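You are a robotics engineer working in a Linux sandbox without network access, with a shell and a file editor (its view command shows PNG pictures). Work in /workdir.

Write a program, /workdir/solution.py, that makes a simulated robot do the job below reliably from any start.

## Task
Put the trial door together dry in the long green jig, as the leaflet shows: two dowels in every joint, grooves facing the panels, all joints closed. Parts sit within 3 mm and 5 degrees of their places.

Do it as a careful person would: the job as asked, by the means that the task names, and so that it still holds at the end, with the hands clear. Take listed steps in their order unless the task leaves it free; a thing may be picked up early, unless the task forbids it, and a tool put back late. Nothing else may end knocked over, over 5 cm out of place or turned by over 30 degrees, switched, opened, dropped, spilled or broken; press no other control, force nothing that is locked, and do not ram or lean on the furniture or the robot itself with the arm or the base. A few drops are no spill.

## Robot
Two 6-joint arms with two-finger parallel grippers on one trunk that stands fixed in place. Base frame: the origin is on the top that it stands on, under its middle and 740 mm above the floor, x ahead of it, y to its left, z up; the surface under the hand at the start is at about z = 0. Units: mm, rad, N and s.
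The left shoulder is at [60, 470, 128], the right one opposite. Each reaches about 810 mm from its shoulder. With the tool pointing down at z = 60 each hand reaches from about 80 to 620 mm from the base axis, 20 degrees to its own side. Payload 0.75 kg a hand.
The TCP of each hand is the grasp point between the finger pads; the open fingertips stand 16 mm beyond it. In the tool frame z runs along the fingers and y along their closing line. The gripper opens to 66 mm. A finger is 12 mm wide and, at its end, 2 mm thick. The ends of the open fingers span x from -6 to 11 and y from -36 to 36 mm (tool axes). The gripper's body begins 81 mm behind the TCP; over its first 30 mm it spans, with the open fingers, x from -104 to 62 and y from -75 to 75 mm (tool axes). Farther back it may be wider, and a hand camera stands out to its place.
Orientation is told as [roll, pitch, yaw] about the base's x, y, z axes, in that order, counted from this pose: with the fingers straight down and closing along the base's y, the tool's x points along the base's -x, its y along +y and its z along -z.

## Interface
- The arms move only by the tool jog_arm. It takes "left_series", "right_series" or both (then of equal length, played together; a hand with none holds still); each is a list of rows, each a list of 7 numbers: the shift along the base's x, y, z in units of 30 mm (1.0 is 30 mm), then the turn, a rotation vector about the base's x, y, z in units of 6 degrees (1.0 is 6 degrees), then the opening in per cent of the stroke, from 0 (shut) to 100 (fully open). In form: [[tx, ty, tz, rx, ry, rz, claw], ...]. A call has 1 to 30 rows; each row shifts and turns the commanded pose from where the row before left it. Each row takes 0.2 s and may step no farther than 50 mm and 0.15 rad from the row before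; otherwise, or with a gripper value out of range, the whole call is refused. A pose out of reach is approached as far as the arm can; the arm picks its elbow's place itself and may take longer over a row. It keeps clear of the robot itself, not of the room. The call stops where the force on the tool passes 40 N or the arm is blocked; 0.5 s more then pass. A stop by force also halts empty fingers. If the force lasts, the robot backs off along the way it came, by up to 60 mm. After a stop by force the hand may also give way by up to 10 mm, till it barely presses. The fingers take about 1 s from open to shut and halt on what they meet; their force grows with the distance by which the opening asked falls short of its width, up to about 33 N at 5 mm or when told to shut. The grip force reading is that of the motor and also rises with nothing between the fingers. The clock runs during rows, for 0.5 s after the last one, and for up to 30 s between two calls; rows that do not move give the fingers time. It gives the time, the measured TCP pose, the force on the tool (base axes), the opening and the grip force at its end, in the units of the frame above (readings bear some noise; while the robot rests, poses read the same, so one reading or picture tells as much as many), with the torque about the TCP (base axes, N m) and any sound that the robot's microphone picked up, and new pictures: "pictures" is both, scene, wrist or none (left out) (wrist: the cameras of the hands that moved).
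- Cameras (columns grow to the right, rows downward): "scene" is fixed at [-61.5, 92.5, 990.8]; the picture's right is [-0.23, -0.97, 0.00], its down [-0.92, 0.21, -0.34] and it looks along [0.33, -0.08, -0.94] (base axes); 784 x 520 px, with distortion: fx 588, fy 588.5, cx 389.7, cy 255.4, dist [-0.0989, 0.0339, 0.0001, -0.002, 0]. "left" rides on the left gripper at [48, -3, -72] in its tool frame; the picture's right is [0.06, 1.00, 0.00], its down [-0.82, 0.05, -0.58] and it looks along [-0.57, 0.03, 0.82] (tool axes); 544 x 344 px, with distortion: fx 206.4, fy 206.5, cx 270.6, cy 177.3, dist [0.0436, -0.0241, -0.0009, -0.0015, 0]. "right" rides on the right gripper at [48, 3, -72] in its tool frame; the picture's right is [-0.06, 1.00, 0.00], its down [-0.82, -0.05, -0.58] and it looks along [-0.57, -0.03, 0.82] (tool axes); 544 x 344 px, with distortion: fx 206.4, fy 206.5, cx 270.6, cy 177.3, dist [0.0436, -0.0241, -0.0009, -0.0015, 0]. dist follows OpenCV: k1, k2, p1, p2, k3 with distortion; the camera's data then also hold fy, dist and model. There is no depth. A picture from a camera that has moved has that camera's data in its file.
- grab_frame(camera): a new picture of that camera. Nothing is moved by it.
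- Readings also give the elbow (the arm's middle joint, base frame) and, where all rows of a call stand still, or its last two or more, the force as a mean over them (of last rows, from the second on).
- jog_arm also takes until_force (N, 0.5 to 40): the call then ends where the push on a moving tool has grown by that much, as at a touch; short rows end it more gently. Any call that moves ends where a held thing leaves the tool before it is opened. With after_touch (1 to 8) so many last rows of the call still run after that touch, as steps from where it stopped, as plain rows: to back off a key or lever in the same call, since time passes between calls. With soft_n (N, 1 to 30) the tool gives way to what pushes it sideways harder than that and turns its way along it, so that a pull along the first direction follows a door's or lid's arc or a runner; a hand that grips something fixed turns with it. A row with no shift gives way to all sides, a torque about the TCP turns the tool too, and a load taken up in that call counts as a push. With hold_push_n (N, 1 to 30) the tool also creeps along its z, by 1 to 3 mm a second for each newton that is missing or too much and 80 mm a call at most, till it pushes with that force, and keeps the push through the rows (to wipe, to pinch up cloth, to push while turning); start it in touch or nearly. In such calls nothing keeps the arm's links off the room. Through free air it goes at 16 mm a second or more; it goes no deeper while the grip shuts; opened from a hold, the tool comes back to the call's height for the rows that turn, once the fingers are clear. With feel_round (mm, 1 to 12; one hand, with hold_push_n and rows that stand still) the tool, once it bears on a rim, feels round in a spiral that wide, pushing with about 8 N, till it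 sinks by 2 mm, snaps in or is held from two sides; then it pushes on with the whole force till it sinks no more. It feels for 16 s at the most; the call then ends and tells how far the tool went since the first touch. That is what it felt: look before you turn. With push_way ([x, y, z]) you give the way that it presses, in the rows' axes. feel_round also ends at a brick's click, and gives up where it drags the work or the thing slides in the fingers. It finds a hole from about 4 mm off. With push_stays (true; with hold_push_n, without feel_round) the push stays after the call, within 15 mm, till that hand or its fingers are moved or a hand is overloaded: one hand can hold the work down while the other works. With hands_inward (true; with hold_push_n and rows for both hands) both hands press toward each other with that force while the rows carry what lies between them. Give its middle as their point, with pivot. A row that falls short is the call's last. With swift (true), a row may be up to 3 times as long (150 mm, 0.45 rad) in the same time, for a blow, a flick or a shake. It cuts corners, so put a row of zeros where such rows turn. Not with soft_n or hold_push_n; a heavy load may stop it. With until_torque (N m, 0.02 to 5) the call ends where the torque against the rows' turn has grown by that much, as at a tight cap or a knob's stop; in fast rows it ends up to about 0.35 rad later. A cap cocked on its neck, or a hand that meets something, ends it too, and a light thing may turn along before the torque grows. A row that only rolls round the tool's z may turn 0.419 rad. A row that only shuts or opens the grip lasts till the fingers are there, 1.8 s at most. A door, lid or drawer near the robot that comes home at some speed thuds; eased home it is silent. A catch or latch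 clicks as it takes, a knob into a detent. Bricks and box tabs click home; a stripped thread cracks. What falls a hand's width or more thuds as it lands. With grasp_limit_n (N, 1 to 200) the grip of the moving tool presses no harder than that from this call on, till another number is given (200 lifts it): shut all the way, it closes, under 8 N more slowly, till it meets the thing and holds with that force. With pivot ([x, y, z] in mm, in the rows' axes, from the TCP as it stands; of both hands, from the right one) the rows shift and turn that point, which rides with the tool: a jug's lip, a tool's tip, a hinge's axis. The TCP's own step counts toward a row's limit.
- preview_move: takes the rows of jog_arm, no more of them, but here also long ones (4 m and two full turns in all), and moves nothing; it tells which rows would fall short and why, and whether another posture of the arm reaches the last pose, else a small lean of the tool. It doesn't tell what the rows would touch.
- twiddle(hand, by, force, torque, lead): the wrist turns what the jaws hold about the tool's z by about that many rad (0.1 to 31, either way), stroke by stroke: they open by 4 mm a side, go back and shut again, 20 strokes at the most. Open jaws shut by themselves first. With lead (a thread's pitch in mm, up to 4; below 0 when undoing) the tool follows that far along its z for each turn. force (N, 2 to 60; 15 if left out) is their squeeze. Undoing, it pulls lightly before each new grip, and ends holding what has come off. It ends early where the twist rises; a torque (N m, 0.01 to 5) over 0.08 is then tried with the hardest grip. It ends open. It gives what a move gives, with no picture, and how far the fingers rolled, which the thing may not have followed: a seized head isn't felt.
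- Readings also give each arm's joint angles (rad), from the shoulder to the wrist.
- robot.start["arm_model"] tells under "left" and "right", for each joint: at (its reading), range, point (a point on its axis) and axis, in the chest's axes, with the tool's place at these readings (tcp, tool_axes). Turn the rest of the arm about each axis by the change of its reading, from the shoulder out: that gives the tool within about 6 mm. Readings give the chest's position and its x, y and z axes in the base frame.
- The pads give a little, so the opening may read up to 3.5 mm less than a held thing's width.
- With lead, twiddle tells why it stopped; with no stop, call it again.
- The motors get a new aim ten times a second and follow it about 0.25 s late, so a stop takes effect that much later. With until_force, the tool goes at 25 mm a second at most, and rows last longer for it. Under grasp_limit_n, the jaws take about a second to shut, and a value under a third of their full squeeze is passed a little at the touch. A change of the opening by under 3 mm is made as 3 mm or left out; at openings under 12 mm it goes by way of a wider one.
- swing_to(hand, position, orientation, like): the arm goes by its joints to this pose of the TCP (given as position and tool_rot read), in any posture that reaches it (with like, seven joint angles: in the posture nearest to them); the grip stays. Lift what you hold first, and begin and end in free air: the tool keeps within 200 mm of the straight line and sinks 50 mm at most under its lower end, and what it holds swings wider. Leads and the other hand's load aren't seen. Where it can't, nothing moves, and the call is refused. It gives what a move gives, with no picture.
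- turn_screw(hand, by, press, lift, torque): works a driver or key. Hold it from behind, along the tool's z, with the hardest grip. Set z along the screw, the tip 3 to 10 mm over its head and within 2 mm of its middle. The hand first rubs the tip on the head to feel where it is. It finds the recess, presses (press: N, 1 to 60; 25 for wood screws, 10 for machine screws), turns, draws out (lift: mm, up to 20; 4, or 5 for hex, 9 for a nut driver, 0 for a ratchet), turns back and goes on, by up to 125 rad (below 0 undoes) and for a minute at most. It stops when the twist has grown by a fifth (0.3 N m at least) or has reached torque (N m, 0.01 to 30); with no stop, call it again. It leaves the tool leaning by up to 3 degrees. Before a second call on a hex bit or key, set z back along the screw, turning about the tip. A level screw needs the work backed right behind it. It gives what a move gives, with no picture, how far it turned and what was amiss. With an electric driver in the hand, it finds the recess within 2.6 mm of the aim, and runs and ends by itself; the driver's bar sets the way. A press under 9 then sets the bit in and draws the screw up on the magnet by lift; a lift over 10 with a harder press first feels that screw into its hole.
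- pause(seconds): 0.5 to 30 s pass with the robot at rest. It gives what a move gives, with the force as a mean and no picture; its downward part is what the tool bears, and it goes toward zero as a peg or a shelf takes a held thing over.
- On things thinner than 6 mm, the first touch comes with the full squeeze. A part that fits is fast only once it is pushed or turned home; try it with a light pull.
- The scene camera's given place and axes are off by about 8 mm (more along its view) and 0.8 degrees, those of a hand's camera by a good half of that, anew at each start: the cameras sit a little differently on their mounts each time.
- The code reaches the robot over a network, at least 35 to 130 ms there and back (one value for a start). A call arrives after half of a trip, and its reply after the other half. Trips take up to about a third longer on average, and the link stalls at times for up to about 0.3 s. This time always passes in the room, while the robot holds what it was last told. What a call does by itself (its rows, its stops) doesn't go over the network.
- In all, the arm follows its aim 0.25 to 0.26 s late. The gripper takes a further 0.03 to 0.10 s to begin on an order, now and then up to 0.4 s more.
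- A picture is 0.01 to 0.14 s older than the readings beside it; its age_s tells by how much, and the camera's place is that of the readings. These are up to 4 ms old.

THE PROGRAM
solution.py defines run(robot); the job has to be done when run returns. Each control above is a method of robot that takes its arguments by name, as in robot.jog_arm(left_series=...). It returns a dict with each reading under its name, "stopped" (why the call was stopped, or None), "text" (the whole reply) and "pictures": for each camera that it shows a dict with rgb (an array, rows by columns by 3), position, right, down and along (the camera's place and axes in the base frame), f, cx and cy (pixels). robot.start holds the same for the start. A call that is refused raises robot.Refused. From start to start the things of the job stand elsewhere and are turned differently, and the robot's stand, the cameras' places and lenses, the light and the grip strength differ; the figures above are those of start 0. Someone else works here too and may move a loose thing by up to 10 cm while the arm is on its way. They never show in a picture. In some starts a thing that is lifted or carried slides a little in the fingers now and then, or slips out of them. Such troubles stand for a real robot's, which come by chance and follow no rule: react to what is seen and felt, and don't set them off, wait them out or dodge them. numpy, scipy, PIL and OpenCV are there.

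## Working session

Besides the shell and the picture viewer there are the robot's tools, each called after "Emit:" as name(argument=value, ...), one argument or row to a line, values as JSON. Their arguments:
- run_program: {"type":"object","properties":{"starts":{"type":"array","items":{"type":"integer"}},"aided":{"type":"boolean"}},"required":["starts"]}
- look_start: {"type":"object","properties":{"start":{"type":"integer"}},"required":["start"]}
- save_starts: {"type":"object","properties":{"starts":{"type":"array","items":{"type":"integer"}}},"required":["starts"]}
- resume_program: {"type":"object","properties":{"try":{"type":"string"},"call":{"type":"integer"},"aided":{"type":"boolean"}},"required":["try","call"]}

Start 0 reads:
time_s: 0.0
left_position: [300.1, 292.2, 348.7]
left_tool_rot: [0.007, 0.01, 0.0]
left_ft_force: [0.6, -0.5, 1.5]
left_ft_torque: [-0.01, 0.03, 0.01]
left_grip_width: 66.0
left_gripper_force: 0.0
left_joint angles: [0.637, -0.117, 0.0, 1.292, 0.002, 1.979, 0.637]
left_elbow: [79.8, 456.2, 432.8]
right_position: [289.2, -21.6, 228.5]
right_tool_rot: [-0.014, 0.009, 0.0]
right_ft_force: [-0.4, -1.7, -0.3]
right_ft_torque: [0.01, 0.01, 0.04]
right_grip_width: 66.0
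right_gripper_force: 0.0
right_joint angles: [1.098, 0.607, 0.0, 0.667, 0.002, 1.885, 1.096]
right_elbow: [160.1, -273.9, 340.0]
chest position: [0.1, -0.1, 128.0]
chest axes: [[1.0, -0.0002, 0.0], [0.0002, 1.0, 0.0], [0.0, 0.0, 1.0]]
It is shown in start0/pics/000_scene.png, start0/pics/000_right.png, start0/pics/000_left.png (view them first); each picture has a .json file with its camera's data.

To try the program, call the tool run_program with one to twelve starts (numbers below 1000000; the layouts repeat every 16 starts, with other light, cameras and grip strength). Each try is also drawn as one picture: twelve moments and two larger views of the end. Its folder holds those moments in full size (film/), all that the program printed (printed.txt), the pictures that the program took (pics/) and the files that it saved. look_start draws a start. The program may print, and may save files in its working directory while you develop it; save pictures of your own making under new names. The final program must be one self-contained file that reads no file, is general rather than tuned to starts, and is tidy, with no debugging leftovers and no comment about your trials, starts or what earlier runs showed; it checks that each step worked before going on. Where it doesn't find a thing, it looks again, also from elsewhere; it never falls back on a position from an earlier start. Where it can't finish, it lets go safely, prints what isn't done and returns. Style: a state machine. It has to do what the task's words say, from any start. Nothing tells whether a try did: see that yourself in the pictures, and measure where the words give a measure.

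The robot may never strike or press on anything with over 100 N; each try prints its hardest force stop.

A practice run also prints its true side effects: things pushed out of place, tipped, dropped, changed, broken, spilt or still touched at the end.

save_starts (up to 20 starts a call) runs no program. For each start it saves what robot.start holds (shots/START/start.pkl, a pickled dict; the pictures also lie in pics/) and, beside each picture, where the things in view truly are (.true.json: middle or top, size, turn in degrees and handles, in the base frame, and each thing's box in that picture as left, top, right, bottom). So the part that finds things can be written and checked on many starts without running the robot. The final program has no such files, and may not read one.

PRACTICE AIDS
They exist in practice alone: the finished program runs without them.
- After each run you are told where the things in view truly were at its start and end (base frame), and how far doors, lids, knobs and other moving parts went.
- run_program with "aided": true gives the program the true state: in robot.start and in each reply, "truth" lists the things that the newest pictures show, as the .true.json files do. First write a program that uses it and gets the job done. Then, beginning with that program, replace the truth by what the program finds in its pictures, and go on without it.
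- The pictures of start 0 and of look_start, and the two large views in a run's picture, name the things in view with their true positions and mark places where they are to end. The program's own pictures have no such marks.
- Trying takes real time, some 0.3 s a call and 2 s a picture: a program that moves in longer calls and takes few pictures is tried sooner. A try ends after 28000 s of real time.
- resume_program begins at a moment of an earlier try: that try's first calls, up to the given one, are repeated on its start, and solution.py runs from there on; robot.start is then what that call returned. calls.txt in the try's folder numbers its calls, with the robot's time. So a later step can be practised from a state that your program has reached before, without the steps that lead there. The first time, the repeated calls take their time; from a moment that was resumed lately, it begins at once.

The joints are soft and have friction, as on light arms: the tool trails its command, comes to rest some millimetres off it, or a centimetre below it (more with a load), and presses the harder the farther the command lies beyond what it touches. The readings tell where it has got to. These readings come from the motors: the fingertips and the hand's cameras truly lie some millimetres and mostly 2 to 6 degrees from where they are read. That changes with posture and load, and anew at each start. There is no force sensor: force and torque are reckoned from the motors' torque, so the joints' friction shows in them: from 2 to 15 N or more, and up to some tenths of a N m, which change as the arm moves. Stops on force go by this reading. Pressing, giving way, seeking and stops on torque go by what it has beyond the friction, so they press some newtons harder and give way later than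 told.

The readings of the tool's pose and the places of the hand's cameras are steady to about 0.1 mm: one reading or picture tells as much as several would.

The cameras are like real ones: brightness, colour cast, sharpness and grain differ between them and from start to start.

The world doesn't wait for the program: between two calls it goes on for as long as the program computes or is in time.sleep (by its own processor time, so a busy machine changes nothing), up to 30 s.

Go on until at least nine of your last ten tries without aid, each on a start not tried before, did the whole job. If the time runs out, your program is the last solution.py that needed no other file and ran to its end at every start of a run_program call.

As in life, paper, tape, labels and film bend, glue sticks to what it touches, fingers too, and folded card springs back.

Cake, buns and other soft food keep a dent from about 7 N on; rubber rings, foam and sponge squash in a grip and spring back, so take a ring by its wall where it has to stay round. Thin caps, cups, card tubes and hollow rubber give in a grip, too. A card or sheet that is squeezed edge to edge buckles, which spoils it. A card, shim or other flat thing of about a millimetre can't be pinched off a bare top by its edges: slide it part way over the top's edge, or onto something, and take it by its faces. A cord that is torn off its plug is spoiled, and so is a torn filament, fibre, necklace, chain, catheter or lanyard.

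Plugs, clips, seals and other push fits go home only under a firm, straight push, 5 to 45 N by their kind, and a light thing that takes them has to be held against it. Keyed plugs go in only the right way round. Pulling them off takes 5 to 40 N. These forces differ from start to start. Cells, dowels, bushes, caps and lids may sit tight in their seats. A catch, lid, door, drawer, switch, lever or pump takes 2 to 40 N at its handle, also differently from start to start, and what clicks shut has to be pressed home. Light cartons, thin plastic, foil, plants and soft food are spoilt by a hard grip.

```bash
cd /workdir; ls -laR . | head -50; nproc; free -g; python3 -c "import cv2, numpy, scipy; print(cv2.__version__, numpy.__version__, scipy.__version__)"
```

```text
.:
total 16
drwxr-xr-x  4 agent agent 4096 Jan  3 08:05 .
drwxr-xr-x 22 root  root  4096 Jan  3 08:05 ..
drwxr-xr-x  2 agent agent 4096 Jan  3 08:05 pics
drwxr-xr-x  3 agent agent 4096 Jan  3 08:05 start0

./pics:
total 8
drwxr-xr-x 2 agent agent 4096 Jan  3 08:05 .
drwxr-xr-x 4 agent agent 4096 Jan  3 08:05 ..

./start0:
total 12
drwxr-xr-x 3 agent agent 4096 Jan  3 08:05 .
drwxr-xr-x 4 agent agent 4096 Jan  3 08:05 ..
drwxr-xr-x 2 agent agent 4096 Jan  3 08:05 pics

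./start0/pics:
total 1016
drwxr-xr-x 2 agent agent   4096 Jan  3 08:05 .
drwxr-xr-x 3 agent agent   4096 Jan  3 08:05 ..
-rw-r--r-- 1 agent agent    275 Jan  1  1970 000_left.json
-rw-r--r-- 1 agent agent 244717 Jan  1  1970 000_left.png
-rw-r--r-- 1 agent agent    276 Jan  1  1970 000_right.json
-rw-r--r-- 1 agent agent 258309 Jan  1  1970 000_right.png
-rw-r--r-- 1 agent agent    272 Jan  1  1970 000_scene.json
-rw-r--r-- 1 agent agent 510821 Jan  1  1970 000_scene.png
2
               total        used        free      shared  buff/cache   available
Mem:               3           0           3           0           0           3
Swap:              0           0           0
4.12.0 2.3.5 1.16.1
```

View /workdir/start0/pics/000_scene.png

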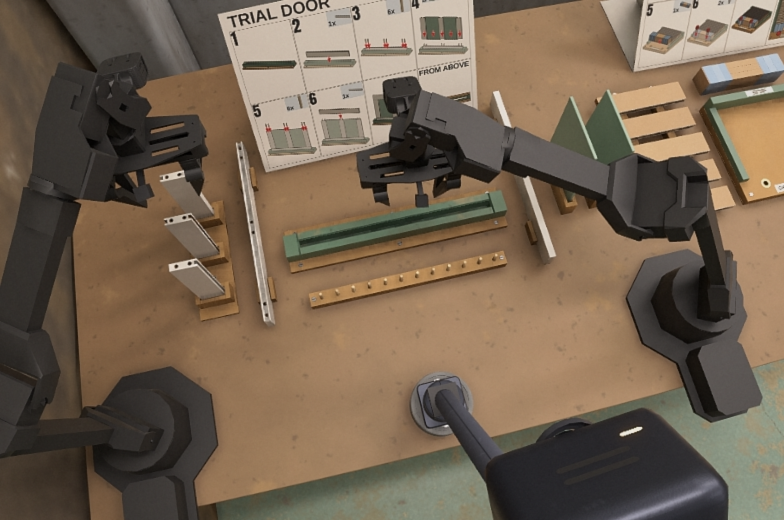

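View /workdir/start0/pics/000_right.png

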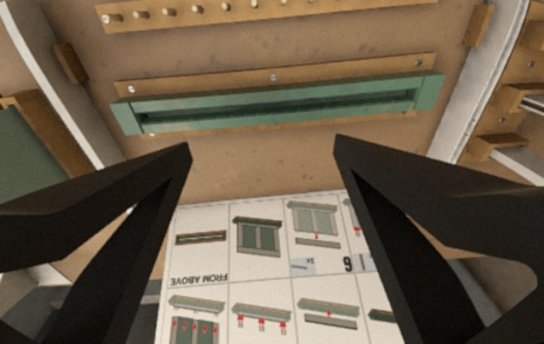

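View /workdir/start0/pics/000_left.png

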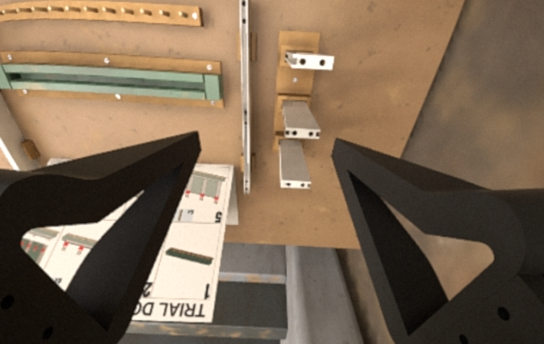

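Emit:
save_starts(
  starts=[0,1,2,3,4,5,6,7,8,9,10,11,12,13,14,15],
)

```text
shots/0: start.pkl, 
shots/1: start.pkl, 
shots/2: start.pkl, 
shots/3: start.pkl, 
shots/4: start.pkl, 
shots/5: start.pkl, 
shots/6: start.pkl, 
shots/7: start.pkl, 
shots/8: start.pkl, 
shots/9: start.pkl, 
shots/10: start.pkl, 
shots/11: start.pkl, 
shots/12: start.pkl, 
shots/13: start.pkl, 
shots/14: start.pkl, 
shots/15: start.pkl, 
```

Emit:
look_start(
  start=0,
)

```text
time_s: 0.0
left_position: [300.1, 292.2, 348.7]
left_tool_rot: [0.007, 0.01, 0.0]
left_ft_force: [0.6, -0.5, 1.5]
left_ft_torque: [-0.01, 0.03, 0.01]
left_grip_width: 66.0
left_gripper_force: 0.0
left_joint angles: [0.637, -0.117, 0.0, 1.292, 0.002, 1.979, 0.637]
left_elbow: [79.8, 456.2, 432.8]
right_position: [289.2, -21.6, 228.5]
right_tool_rot: [-0.014, 0.009, 0.0]
right_ft_force: [-0.4, -1.7, -0.3]
right_ft_torque: [0.01, 0.01, 0.04]
right_grip_width: 66.0
right_gripper_force: 0.0
right_joint angles: [1.098, 0.607, 0.0, 0.667, 0.002, 1.885, 1.096]
right_elbow: [160.1, -273.9, 340.0]
chest position: [0.1, -0.1, 128.0]
chest axes: [[1.0, -0.0002, 0.0], [0.0002, 1.0, 0.0], [0.0, 0.0, 1.0]]
pictures: runs/002_start0/pics/000_scene.png, runs/002_start0/pics/000_right.png, runs/002_start0/pics/000_left.png
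```

```bash
cd /workdir; ls -R shots/0 runs; cat shots/0/pics/*scene.json; echo; cat shots/0/pics/*scene.true.json; python3 -c "
import pickle
d=pickle.load(open('shots/0/start.pkl','rb'))
for k,v in d.items():
    if k=='pictures':
        for c,p in v.items():
            print(c,{a:(b if a!='rgb' else b.shape) for a,b in p.items()})
    else: print(k,v)
"
```

```text
runs:
002_start0

runs/002_start0:
pics

runs/002_start0/pics:
000_left.json
000_left.png
000_right.json
000_right.png
000_scene.json
000_scene.png

shots/0:
pics
start.pkl

shots/0/pics:
000_left.json
000_left.png
000_right.json
000_right.png
000_scene.json
000_scene.png
{"position": [-61.5, 92.5, 990.8], "right": [-0.2256, -0.9742, 0.0], "down": [-0.916, 0.2121, -0.3405], "along": [0.3318, -0.0768, -0.9402], "f": 588.0, "cx": 389.7, "cy": 255.4, "fy": 588.5, "dist": [-0.0989, 0.0339, 0.0001, -0.002, 0], "model": "radial", "age_s": 0.044}
stopped None
text time_s: 0.0
left_position: [300.1, 292.2, 348.7]
left_tool_rot: [0.007, 0.01, 0.0]
left_ft_force: [0.6, -0.5, 1.5]
left_ft_torque: [-0.01, 0.03, 0.01]
left_grip_width: 66.0
left_gripper_force: 0.0
left_joint angles: [0.637, -0.117, 0.0, 1.292, 0.002, 1.979, 0.637]
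left_elbow: [79.8, 456.2, 432.8]
right_position: [289.2, -21.6, 228.5]
right_tool_rot: [-0.014, 0.009, 0.0]
right_ft_force: [-0.4, -1.7, -0.3]
right_ft_torque: [0.01, 0.01, 0.04]
right_grip_width: 66.0
right_gripper_force: 0.0
right_joint angles: [1.098, 0.607, 0.0, 0.667, 0.002, 1.885, 1.096]
right_elbow: [160.1, -273.9, 340.0]
chest position: [0.1, -0.1, 128.0]
chest axes: [[1.0, -0.0002, 0.0], [0.0002, 1.0, 0.0], [0.0, 0.0, 1.0]]
time_s 0.0
left_position [300.1, 292.2, 348.7]
left_tool_rot [0.007, 0.01, 0.0]
left_ft_force [0.6, -0.5, 1.5]
left_ft_torque [-0.01, 0.03, 0.01]
left_grip_width 66.0
left_gripper_force 0.0
left_joint angles [0.637, -0.117, 0.0, 1.292, 0.002, 1.979, 0.637]
left_elbow [79.8, 456.2, 432.8]
right_position [289.2, -21.6, 228.5]
right_tool_rot [-0.014, 0.009, 0.0]
right_ft_force [-0.4, -1.7, -0.3]
right_ft_torque [0.01, 0.01, 0.04]
right_grip_width 66.0
right_gripper_force 0.0
right_joint angles [1.098, 0.607, 0.0, 0.667, 0.002, 1.885, 1.096]
right_elbow [160.1, -273.9, 340.0]
chest position [0.1, -0.1, 128.0]
chest axes [[1.0, -0.0002, 0.0], [0.0002, 1.0, 0.0], [0.0, 0.0, 1.0]]
scene {'position': array([-61.5,  92.5, 990.8]), 'right': array([-0.2256, -0.9742,  0.    ]), 'down': array([-0.916 ,  0.2121, -0.3405]), 'along': array([ 0.3318, -0.0768, -0.9402]), 'f': 588.0, 'cx': 389.7, 'cy': 255.4, 'fy': 588.5, 'dist': array([-0.0989,  0.0339,  0.0001, -0.002 ,  0.    ]), 'model': 'radial', 'age_s': 0.044, 'rgb': (520, 784, 3)}
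right {'position': array([242.6, -17.3, 301.5]), 'right': array([ 0.0609,  0.998 , -0.0148]), 'down': array([ 0.8217, -0.0418,  0.5683]), 'along': array([ 0.5667, -0.0467, -0.8226]), 'f': 206.4, 'cx': 270.6, 'cy': 177.3, 'fy': 206.5, 'dist': array([ 0.0436, -0.0241, -0.0009, -0.0015,  0.    ]), 'model': 'radial', 'age_s': 0.048, 'rgb': (344, 544, 3)}
left {'position': array([254. , 289.3, 420.3]), 'right': array([-0.0575,  0.9983,  0.0073]), 'down': array([0.8228, 0.0432, 0.5667]), 'along': array([ 0.5655,  0.0386, -0.8239]), 'f': 206.4, 'cx': 270.6, 'cy': 177.3, 'fy': 206.5, 'dist': array([ 0.0436, -0.0241, -0.0009, -0.0015,  0.    ]), 'model': 'radial', 'age_s': 0.032, 'rgb': (344, 544, 3)}
arm_model {'left': {'at': [0.63757, -0.11676, 0.0, 1.29224, 0.00105, 1.97851, 0.63652], 'range': [[-3.05433, 3.05433], [-1.81514, 1.22173], [0.0, 0.0], [0.03491, 3.10669], [-3.05433, 3.05433], [-1.8326, 2.19911], [-3.05433, 3.05433]], 'point': [[60.0, 470.0, -48.0], [60.0, 470.0, 0.0], [60.0, 470.0, 0.0], [79.4, 455.6, 304.9], [227.8, 345.7, 381.9], [301.9, 290.8, 420.4], [300.8, 291.5, 315.7]], 'axis': [[0.0, 0.0, -1.0], [0.5952, 0.8036, 0.0], [0.0, 0.0, 0.0], [0.5952, 0.8036, 0.0], [-0.7416, 0.5493, -0.385], [0.5955, 0.8033, -0.0009], [0.0106, -0.0067, 0.9999]], 'slides': [False, False, False, False, False, False, False], 'tcp': [299.9, 292.1, 220.7], 'tool_axes': [[-1.0, 0.0005, 0.0098], [0.0006, 1.0, 0.0067], [-0.0098, 0.0067, -0.9999]]}, 'right': {'at': [1.09764, 0.60685, 0.0, 0.66637, 0.00192, 1.88478, 1.09659], 'range': [[-3.05433, 3.05433], [-1.81514, 1.22173], [0.0, 0.0], [0.03491, 3.10669], [-3.05433, 3.05433], [-1.8326, 2.19911], [-3.05433, 3.05433]], 'point': [[60.0, -470.0, -48.0], [60.0, -470.0, 0.0], [60.0, -470.0, 0.0], [160.2, -274.2, 212.5], [247.4, -103.9, 271.1],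 [290.9, -18.8, 300.4], [290.0, -20.3, 195.7]], 'axis': [[0.0, 0.0, 1.0], [-0.8902, 0.4556, 0.0], [0.0, 0.0, 0.0], [-0.8902, 0.4556, 0.0], [0.4356, 0.8511, 0.2931], [-0.8904, 0.4551, 0.0019], [-0.0092, -0.0139, -0.9999]], 'slides': [False, False, False, False, False, False, False], 'tcp': [289.2, -21.6, 100.7], 'tool_axes': [[-1.0, -0.0008, 0.0084], [-0.0009, 0.9999, -0.0139], [-0.0084, -0.0139, -0.9999]]}}cat: 'shots/0/pics/*scene.true.json': No such file or directory
```

View /workdir/runs/002_start0/pics/000_scene.png

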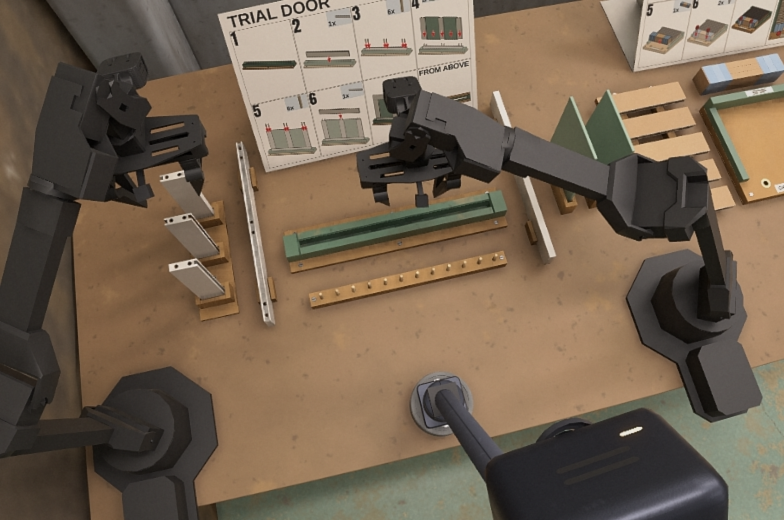

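```bash
cd /workdir; find . -name "*true*" | head; cat > /tmp/mont.py <<'E'
import cv2, numpy as np
for k in range(4):
    ims=[cv2.imread(f'shots/{i}/pics/000_scene.png') for i in range(4*k,4*k+4)]
    print([i.shape for i in ims])
    H=max(i.shape[0] for i in ims);W=max(i.shape[1] for i in ims)
    ims=[cv2.copyMakeBorder(i,0,H-i.shape[0],0,W-i.shape[1],0) for i in ims]
    cv2.imwrite(f'pics/m{k}.png',np.vstack([np.hstack(ims[:2]),np.hstack(ims[2:])]))
E
python3 /tmp/mont.py; for i in 0 1 2 3 4 5 6 7; do cat shots/$i/pics/000_scene.json; echo; done
cat > solution.py <<'E'
def run(robot):
    print(robot.start.keys())
    print(robot.start.get('truth'))
    print([m for m in dir(robot) if not m.startswith('_')])
    r = robot.grab_frame(camera='scene')
    print(r.keys())
    print(r.get('truth'))
E
```

```text
[(520, 784, 3), (520, 784, 3), (520, 784, 3), (520, 784, 3)]
[(520, 784, 3), (520, 784, 3), (520, 784, 3), (520, 784, 3)]
[(520, 784, 3), (520, 784, 3), (520, 784, 3), (520, 784, 3)]
[(520, 784, 3), (520, 784, 3), (520, 784, 3), (520, 784, 3)]
{"position": [-61.5, 92.5, 990.8], "right": [-0.2256, -0.9742, 0.0], "down": [-0.916, 0.2121, -0.3405], "along": [0.3318, -0.0768, -0.9402], "f": 588.0, "cx": 389.7, "cy": 255.4, "fy": 588.5, "dist": [-0.0989, 0.0339, 0.0001, -0.002, 0], "model": "radial", "age_s": 0.044}
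{"position": [-41.7, 174.0, 1043.0], "right": [-0.3912, -0.9203, 0.0], "down": [-0.8673, 0.3687, -0.3344], "along": [0.3078, -0.1308, -0.9424], "f": 546.9, "cx": 389.7, "cy": 255.4, "fy": 547.3, "dist": [-0.0989, 0.0339, 0.0001, -0.002, 0], "model": "radial", "age_s": 0.098}
{"position": [-230.6, -746.2, 1028.5], "right": [0.8189, -0.574, 0.0], "down": [-0.3861, -0.5508, -0.74], "along": [0.4248, 0.606, -0.6726], "f": 639.8, "cx": 389.7, "cy": 255.4, "fy": 640.3, "dist": [-0.0989, 0.0339, 0.0001, -0.002, 0], "model": "radial", "age_s": 0.124}
{"position": [15.5, 120.2, 1003.6], "right": [-0.2654, -0.9641, 0.0], "down": [-0.9329, 0.2568, -0.2524], "along": [0.2434, -0.067, -0.9676], "f": 563.5, "cx": 389.7, "cy": 255.4, "fy": 563.9, "dist": [-0.0989, 0.0339, 0.0001, -0.002, 0], "model": "radial", "age_s": 0.111}
{"position": [-120.2, -372.8, 1345.6], "right": [0.6548, -0.7558, 0.0], "down": [-0.683, -0.5918, -0.428], "along": [0.3235, 0.2803, -0.9038], "f": 639.8, "cx": 389.7, "cy": 255.4, "fy": 640.3, "dist": [-0.0989, 0.0339, 0.0001, -0.002, 0], "model": "radial", "age_s": 0.042}
{"position": [-166.4, 98.7, 1330.5], "right": [-0.081, -0.9967, 0.0], "down": [-0.937, 0.0761, -0.3409], "along": [0.3398, -0.0276, -0.9401], "f": 639.8, "cx": 389.7, "cy": 255.4, "fy": 640.3, "dist": [-0.0989, 0.0339, 0.0001, -0.002, 0], "model": "radial", "age_s": 0.065}
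{"position": [45.2, -122.9, 1113.7], "right": [0.4232, -0.906, 0.0], "down": [-0.8668, -0.4049, -0.291], "along": [0.2637, 0.1231, -0.9567], "f": 571.2, "cx": 389.7, "cy": 255.4, "fy": 571.7, "dist": [-0.0989, 0.0339, 0.0001, -0.002, 0], "model": "radial", "age_s": 0.059}
{"position": [101.9, -120.7, 1018.0], "right": [0.7604, -0.6494, 0.0], "down": [-0.6013, -0.7042, -0.3775], "along": [0.2452, 0.2871, -0.926], "f": 479.7, "cx": 389.7, "cy": 255.4, "fy": 480.1, "dist": [-0.0989, 0.0339, 0.0001, -0.002, 0], "model": "radial", "age_s": 0.09}
```

Emit:
run_program(
  starts=[0],
  aided=true,
)

```text
start 0: the program ran to its end; ended at 0 s after 1 calls; force stops 0; side effects: none; picture: runs/003_start0/film.png
truly, at the start (base frame, mm): 
truly, at the end (base frame, mm): 
dict_keys(['stopped', 'text', 'time_s', 'left_position', 'left_tool_rot', 'left_ft_force', 'left_ft_torque', 'left_grip_width', 'left_gripper_force', 'left_joint angles', 'left_elbow', 'right_position', 'right_tool_rot', 'right_ft_force', 'right_ft_torque', 'right_grip_width', 'right_gripper_force', 'right_joint angles', 'right_elbow', 'chest position', 'chest axes', 'truth', 'pictures', 'arm_model'])
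[]
['Refused', 'start']
dict_keys(['stopped', 'text', 'taken', 'truth', 'pictures'])
[]
```

View /workdir/pics/m0.png

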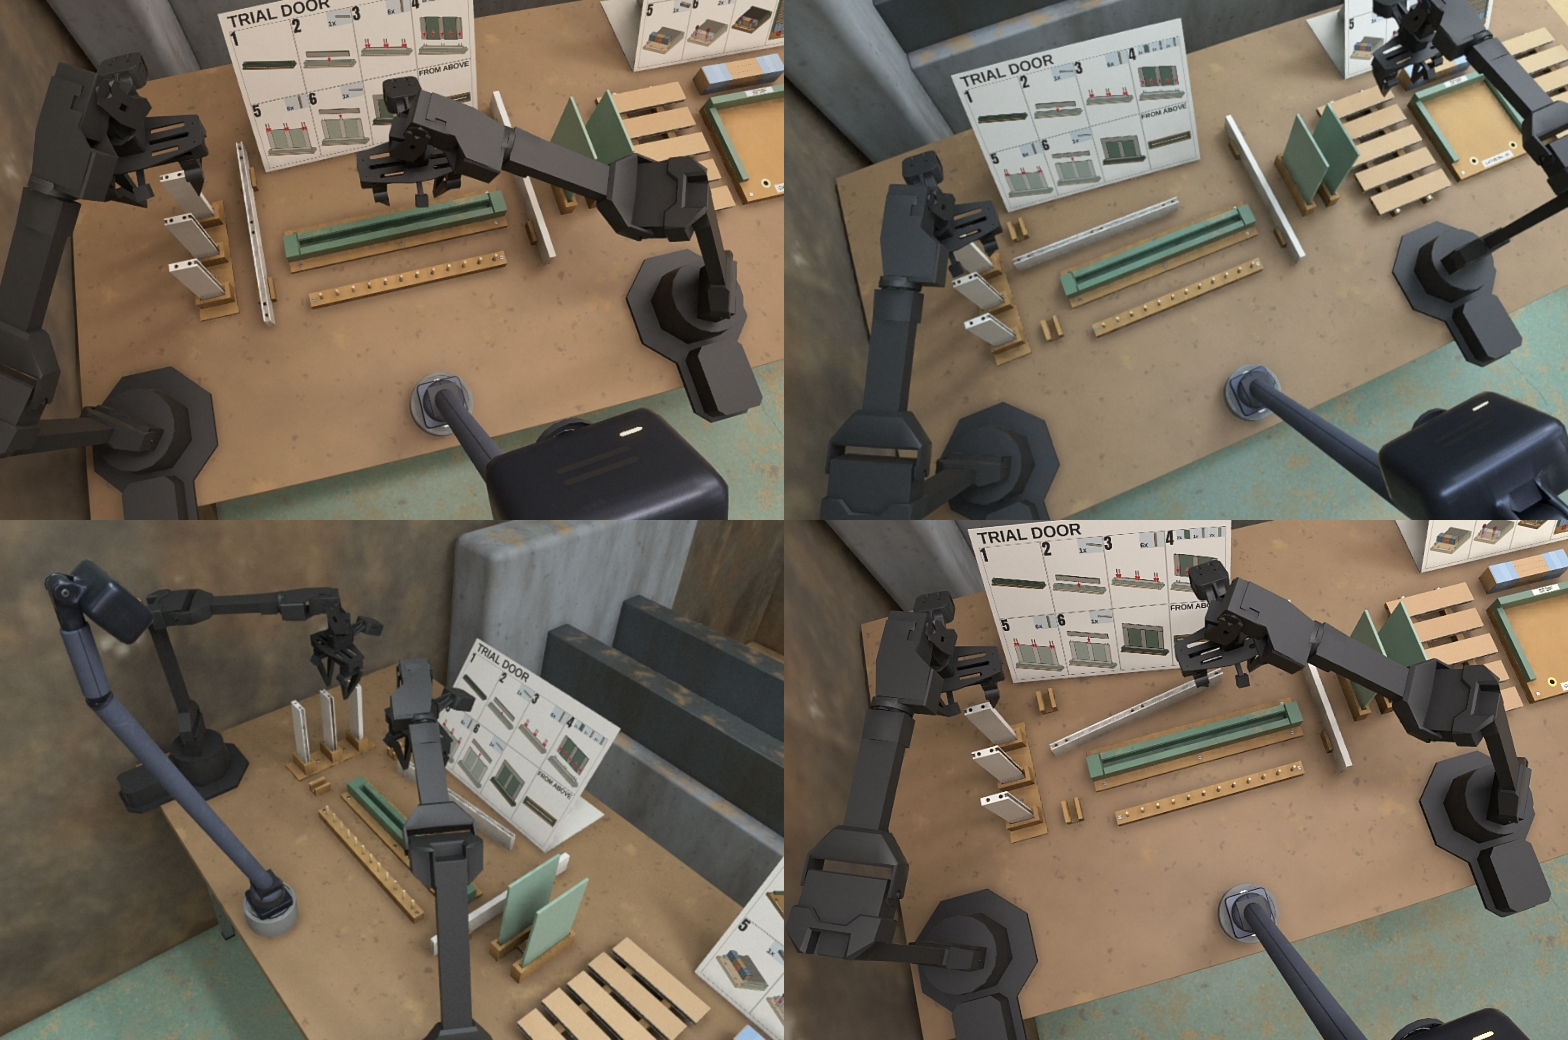

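View /workdir/pics/m1.png

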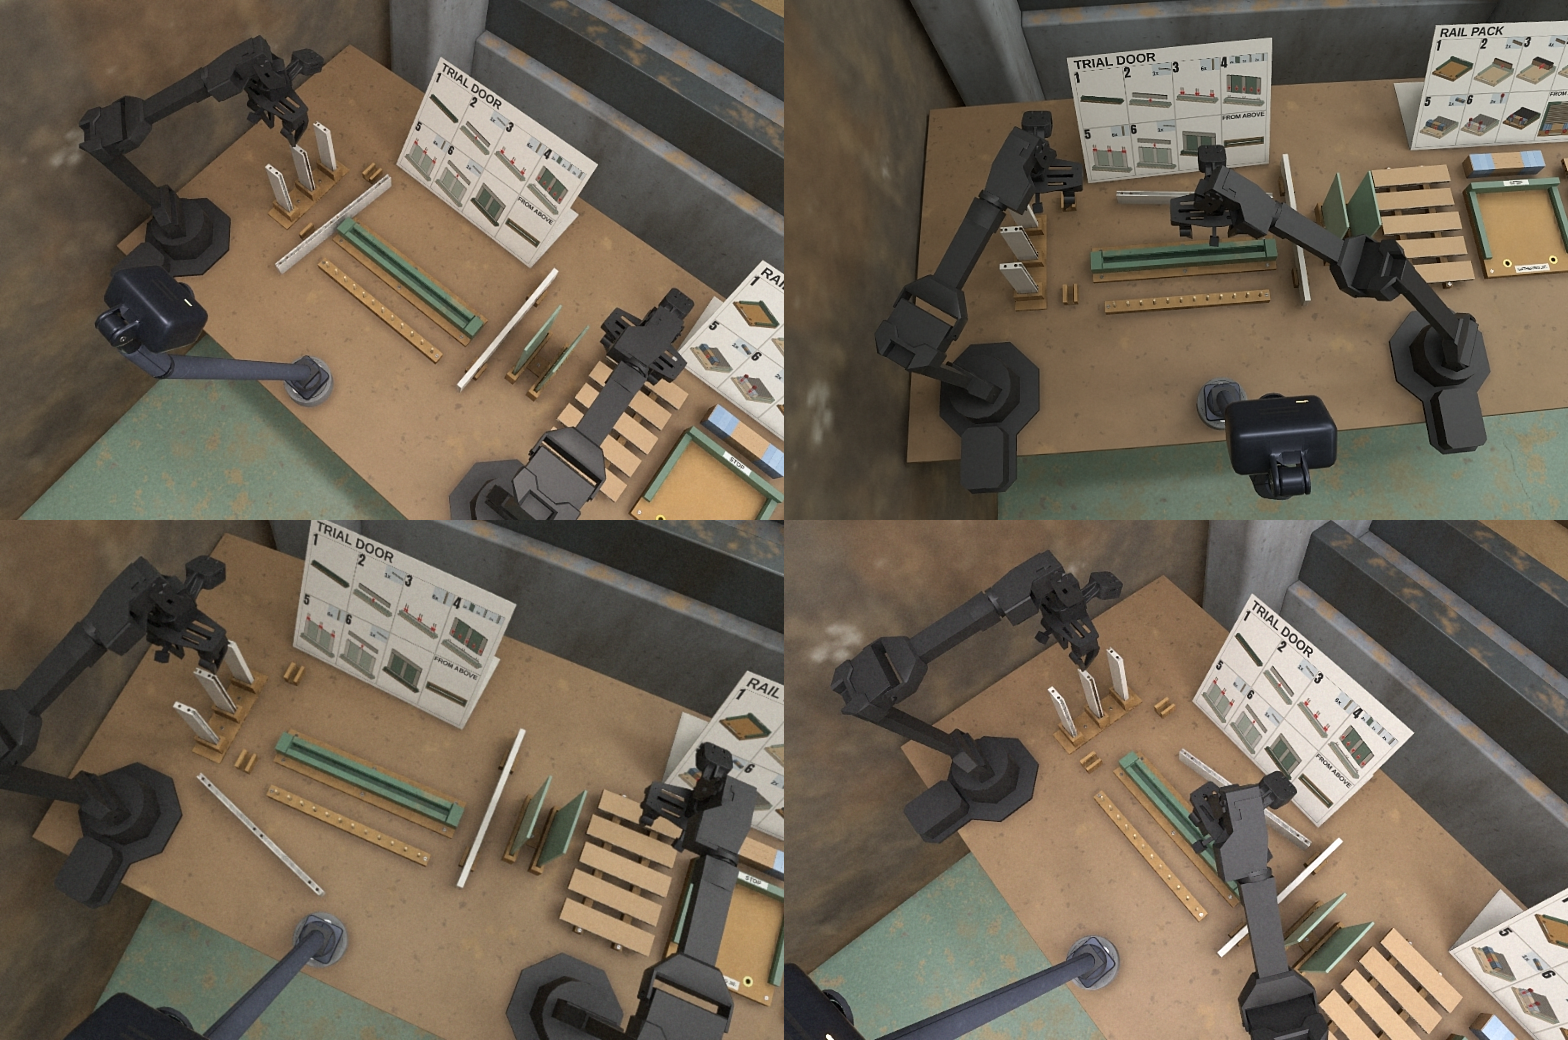

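View /workdir/pics/m2.png

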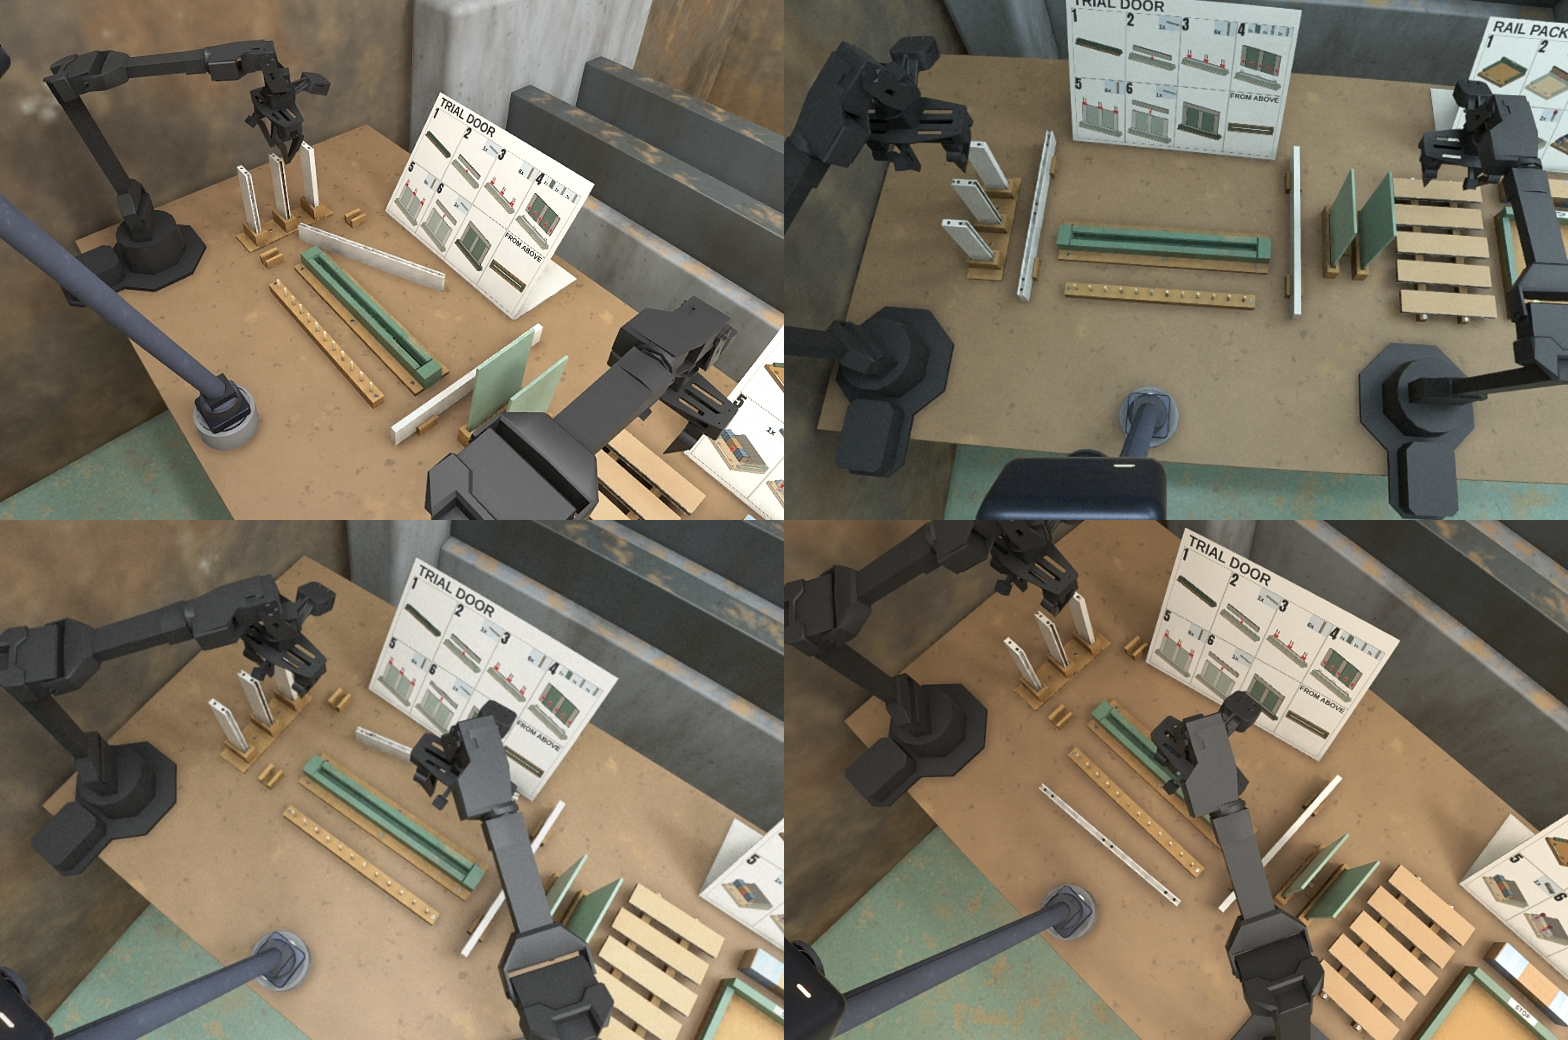

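View /workdir/pics/m3.png

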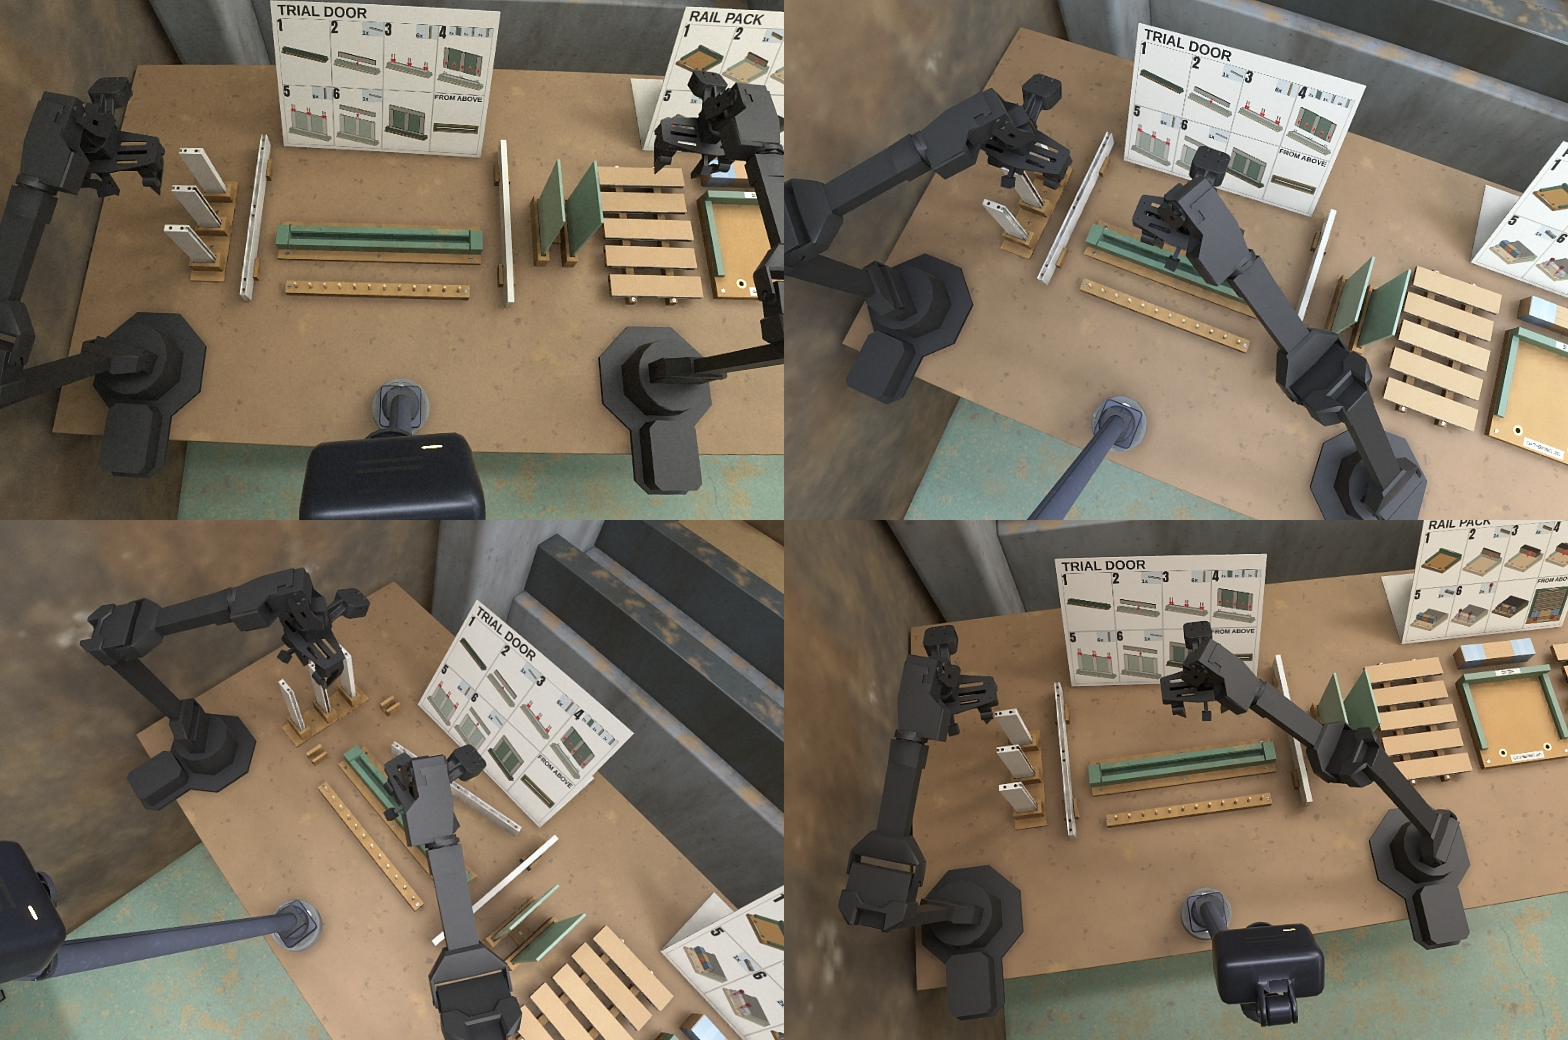

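View /workdir/runs/003_start0/film.png

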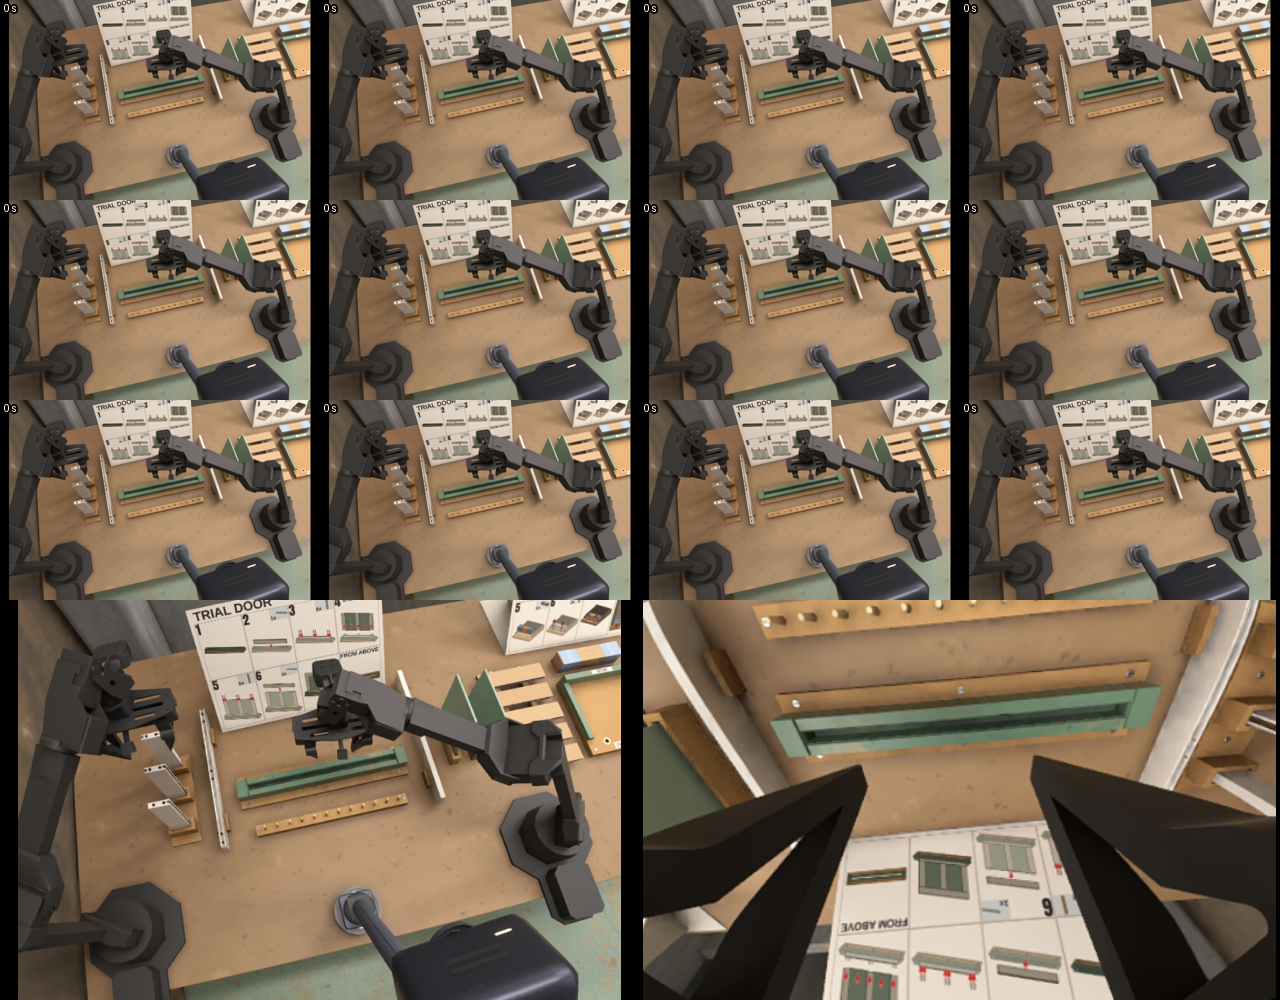

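```bash
mkdir -p /workdir/dev; cd /workdir; cat > dev/util.py <<'E'
import numpy as np, cv2, json, pickle
def load(path):
    d=json.load(open(path.replace('.png','.json')))
    d['rgb']=cv2.imread(path)[:,:,::-1].copy()
    for k in ('position','right','down','along','dist'): d[k]=np.array(d[k],float)
    return d
def proj(p,X):
    X=np.asarray(X,float); R=np.array([p['right'],p['down'],p['along']])
    c=(X-p['position'])@R.T
    x=c[...,0]/c[...,2]; y=c[...,1]/c[...,2]
    k1,k2,p1,p2,k3=p['dist']; r2=x*x+y*y
    s=1+k1*r2+k2*r2*r2+k3*r2**3
    xd=x*s+2*p1*x*y+p2*(r2+2*x*x); yd=y*s+p1*(r2+2*y*y)+2*p2*x*y
    return np.stack([p['f']*xd+p['cx'],p['fy']*yd+p['cy']],-1)
def ortho(p,z,x0,x1,y0,y1,s=1.0):
    xs=np.arange(x1,x0,-s); ys=np.arange(y1,y0,-s)
    X,Y=np.meshgrid(xs,ys,indexing='ij')
    uv=proj(p,np.stack([X,Y,np.full_like(X,z)],-1)).astype(np.float32)
    return cv2.remap(p['rgb'],uv[...,0],uv[...,1],cv2.INTER_CUBIC)
def save(n,im): cv2.imwrite(n,im[:,:,::-1] if im.ndim==3 else im)
E
cat > /tmp/o.py <<'E'
import sys; sys.path.insert(0,'dev')
from util import *
ims=[]
for i in range(16):
    p=load(f'shots/{i}/pics/000_scene.png')
    im=ortho(p,10,0,560,-500,450,2.4)
    cv2.putText(im,str(i),(5,20),0,.7,(255,255,0),2)
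    for x in range(0,560,100):
        for y in range(-500,450,100): cv2.circle(im,(int((450-y)/2.4),int((560-x)/2.4)),1,(255,0,0),-1)
    ims.append(im)
    d=pickle.load(open(f'shots/{i}/start.pkl','rb'))
    print(i,d['left_position'],d['right_position'],d['chest position'],d['arm_model']['left']['point'][0],d['arm_model']['right']['point'][0], d['pictures']['left']['f'],d['pictures']['right']['f'],d['pictures']['left']['cx'],d['pictures']['left']['dist'])
save('pics/o.png',np.vstack([np.hstack(ims[4*k:4*k+4]) for k in range(4)]))
E
python3 /tmp/o.py
```

```text
0 [300.1, 292.2, 348.7] [289.2, -21.6, 228.5] [0.1, -0.1, 128.0] [60.0, 470.0, -48.0] [60.0, -470.0, -48.0] 206.4 206.4 270.6 [ 0.0436 -0.0241 -0.0009 -0.0015  0.    ]
1 [334.8, 355.1, 274.9] [395.0, -469.8, 204.6] [0.2, -0.0, 128.1] [60.0, 470.0, -48.0] [60.0, -470.0, -48.0] 206.4 206.4 270.6 [ 0.0436 -0.0241 -0.0009 -0.0015  0.    ]
2 [345.3, 289.9, 231.5] [285.7, -48.7, 260.7] [0.0, 0.0, 128.3] [60.0, 470.0, -48.0] [60.0, -470.0, -48.0] 206.4 206.4 270.6 [ 0.0436 -0.0241 -0.0009 -0.0015  0.    ]
3 [404.2, 330.5, 231.7] [349.4, -56.3, 229.4] [-0.1, -0.0, 128.1] [60.0, 470.0, -48.0] [60.0, -470.0, -48.0] 206.4 206.4 270.6 [ 0.0436 -0.0241 -0.0009 -0.0015  0.    ]
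4 [294.3, 298.2, 338.5] [395.0, -469.5, 203.7] [0.0, 0.1, 127.9] [60.0, 470.0, -48.0] [60.0, -470.0, -48.0] 206.4 206.4 270.6 [ 0.0436 -0.0241 -0.0009 -0.0015  0.    ]
5 [340.8, 296.9, 288.3] [290.4, -3.1, 230.1] [-0.2, 0.0, 128.0] [60.0, 470.0, -48.0] [60.0, -470.0, -48.0] 206.4 206.4 270.6 [ 0.0436 -0.0241 -0.0009 -0.0015  0.    ]
6 [321.9, 344.2, 306.0] [394.9, -469.9, 203.8] [0.2, -0.1, 127.8] [60.0, 470.0, -48.0] [60.0, -470.0, -48.0] 206.4 206.4 270.6 [ 0.0436 -0.0241 -0.0009 -0.0015  0.    ]
7 [331.2, 437.0, 264.3] [289.9, -5.5, 229.7] [-0.2, -0.1, 127.9] [60.0, 470.0, -48.0] [60.0, -470.0, -48.0] 206.4 206.4 270.6 [ 0.0436 -0.0241 -0.0009 -0.0015  0.    ]
8 [332.4, 343.9, 232.1] [395.3, -469.6, 204.0] [-0.1, -0.0, 128.2] [60.0, 470.0, -48.0] [60.0, -470.0, -48.0] 206.4 206.4 270.6 [ 0.0436 -0.0241 -0.0009 -0.0015  0.    ]
9 [285.9, 306.4, 356.1] [395.4, -469.5, 203.5] [-0.0, 0.1, 127.9] [60.0, 470.0, -48.0] [60.0, -470.0, -48.0] 206.4 206.4 270.6 [ 0.0436 -0.0241 -0.0009 -0.0015  0.    ]
10 [348.5, 232.6, 257.0] [343.2, -89.0, 230.2] [0.0, 0.1, 128.1] [60.0, 470.0, -48.0] [60.0, -470.0, -48.0] 206.4 206.4 270.6 [ 0.0436 -0.0241 -0.0009 -0.0015  0.    ]
11 [316.0, 313.7, 350.8] [289.3, -20.5, 229.9] [0.1, -0.0, 127.8] [60.0, 470.0, -48.0] [60.0, -470.0, -48.0] 206.4 206.4 270.6 [ 0.0436 -0.0241 -0.0009 -0.0015  0.    ]
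12 [293.6, 418.9, 284.1] [395.3, -470.0, 203.6] [-0.1, -0.0, 128.2] [60.0, 470.0, -48.0] [60.0, -470.0, -48.0] 206.4 206.4 270.6 [ 0.0436 -0.0241 -0.0009 -0.0015  0.    ]
13 [325.7, 263.2, 254.1] [289.3, -28.5, 267.4] [0.1, 0.1, 127.8] [60.0, 470.0, -48.0] [60.0, -470.0, -48.0] 206.4 206.4 270.6 [ 0.0436 -0.0241 -0.0009 -0.0015  0.    ]
14 [300.7, 291.9, 304.6] [289.5, -21.0, 229.7] [-0.1, 0.3, 128.0] [60.0, 470.0, -48.0] [60.0, -470.0, -48.0] 206.4 206.4 270.6 [ 0.0436 -0.0241 -0.0009 -0.0015  0.    ]
15 [352.2, 380.5, 315.3] [352.6, -38.8, 228.8] [-0.1, -0.0, 127.9] [60.0, 470.0, -48.0] [60.0, -470.0, -48.0] 206.4 206.4 270.6 [ 0.0436 -0.0241 -0.0009 -0.0015  0.    ]
```

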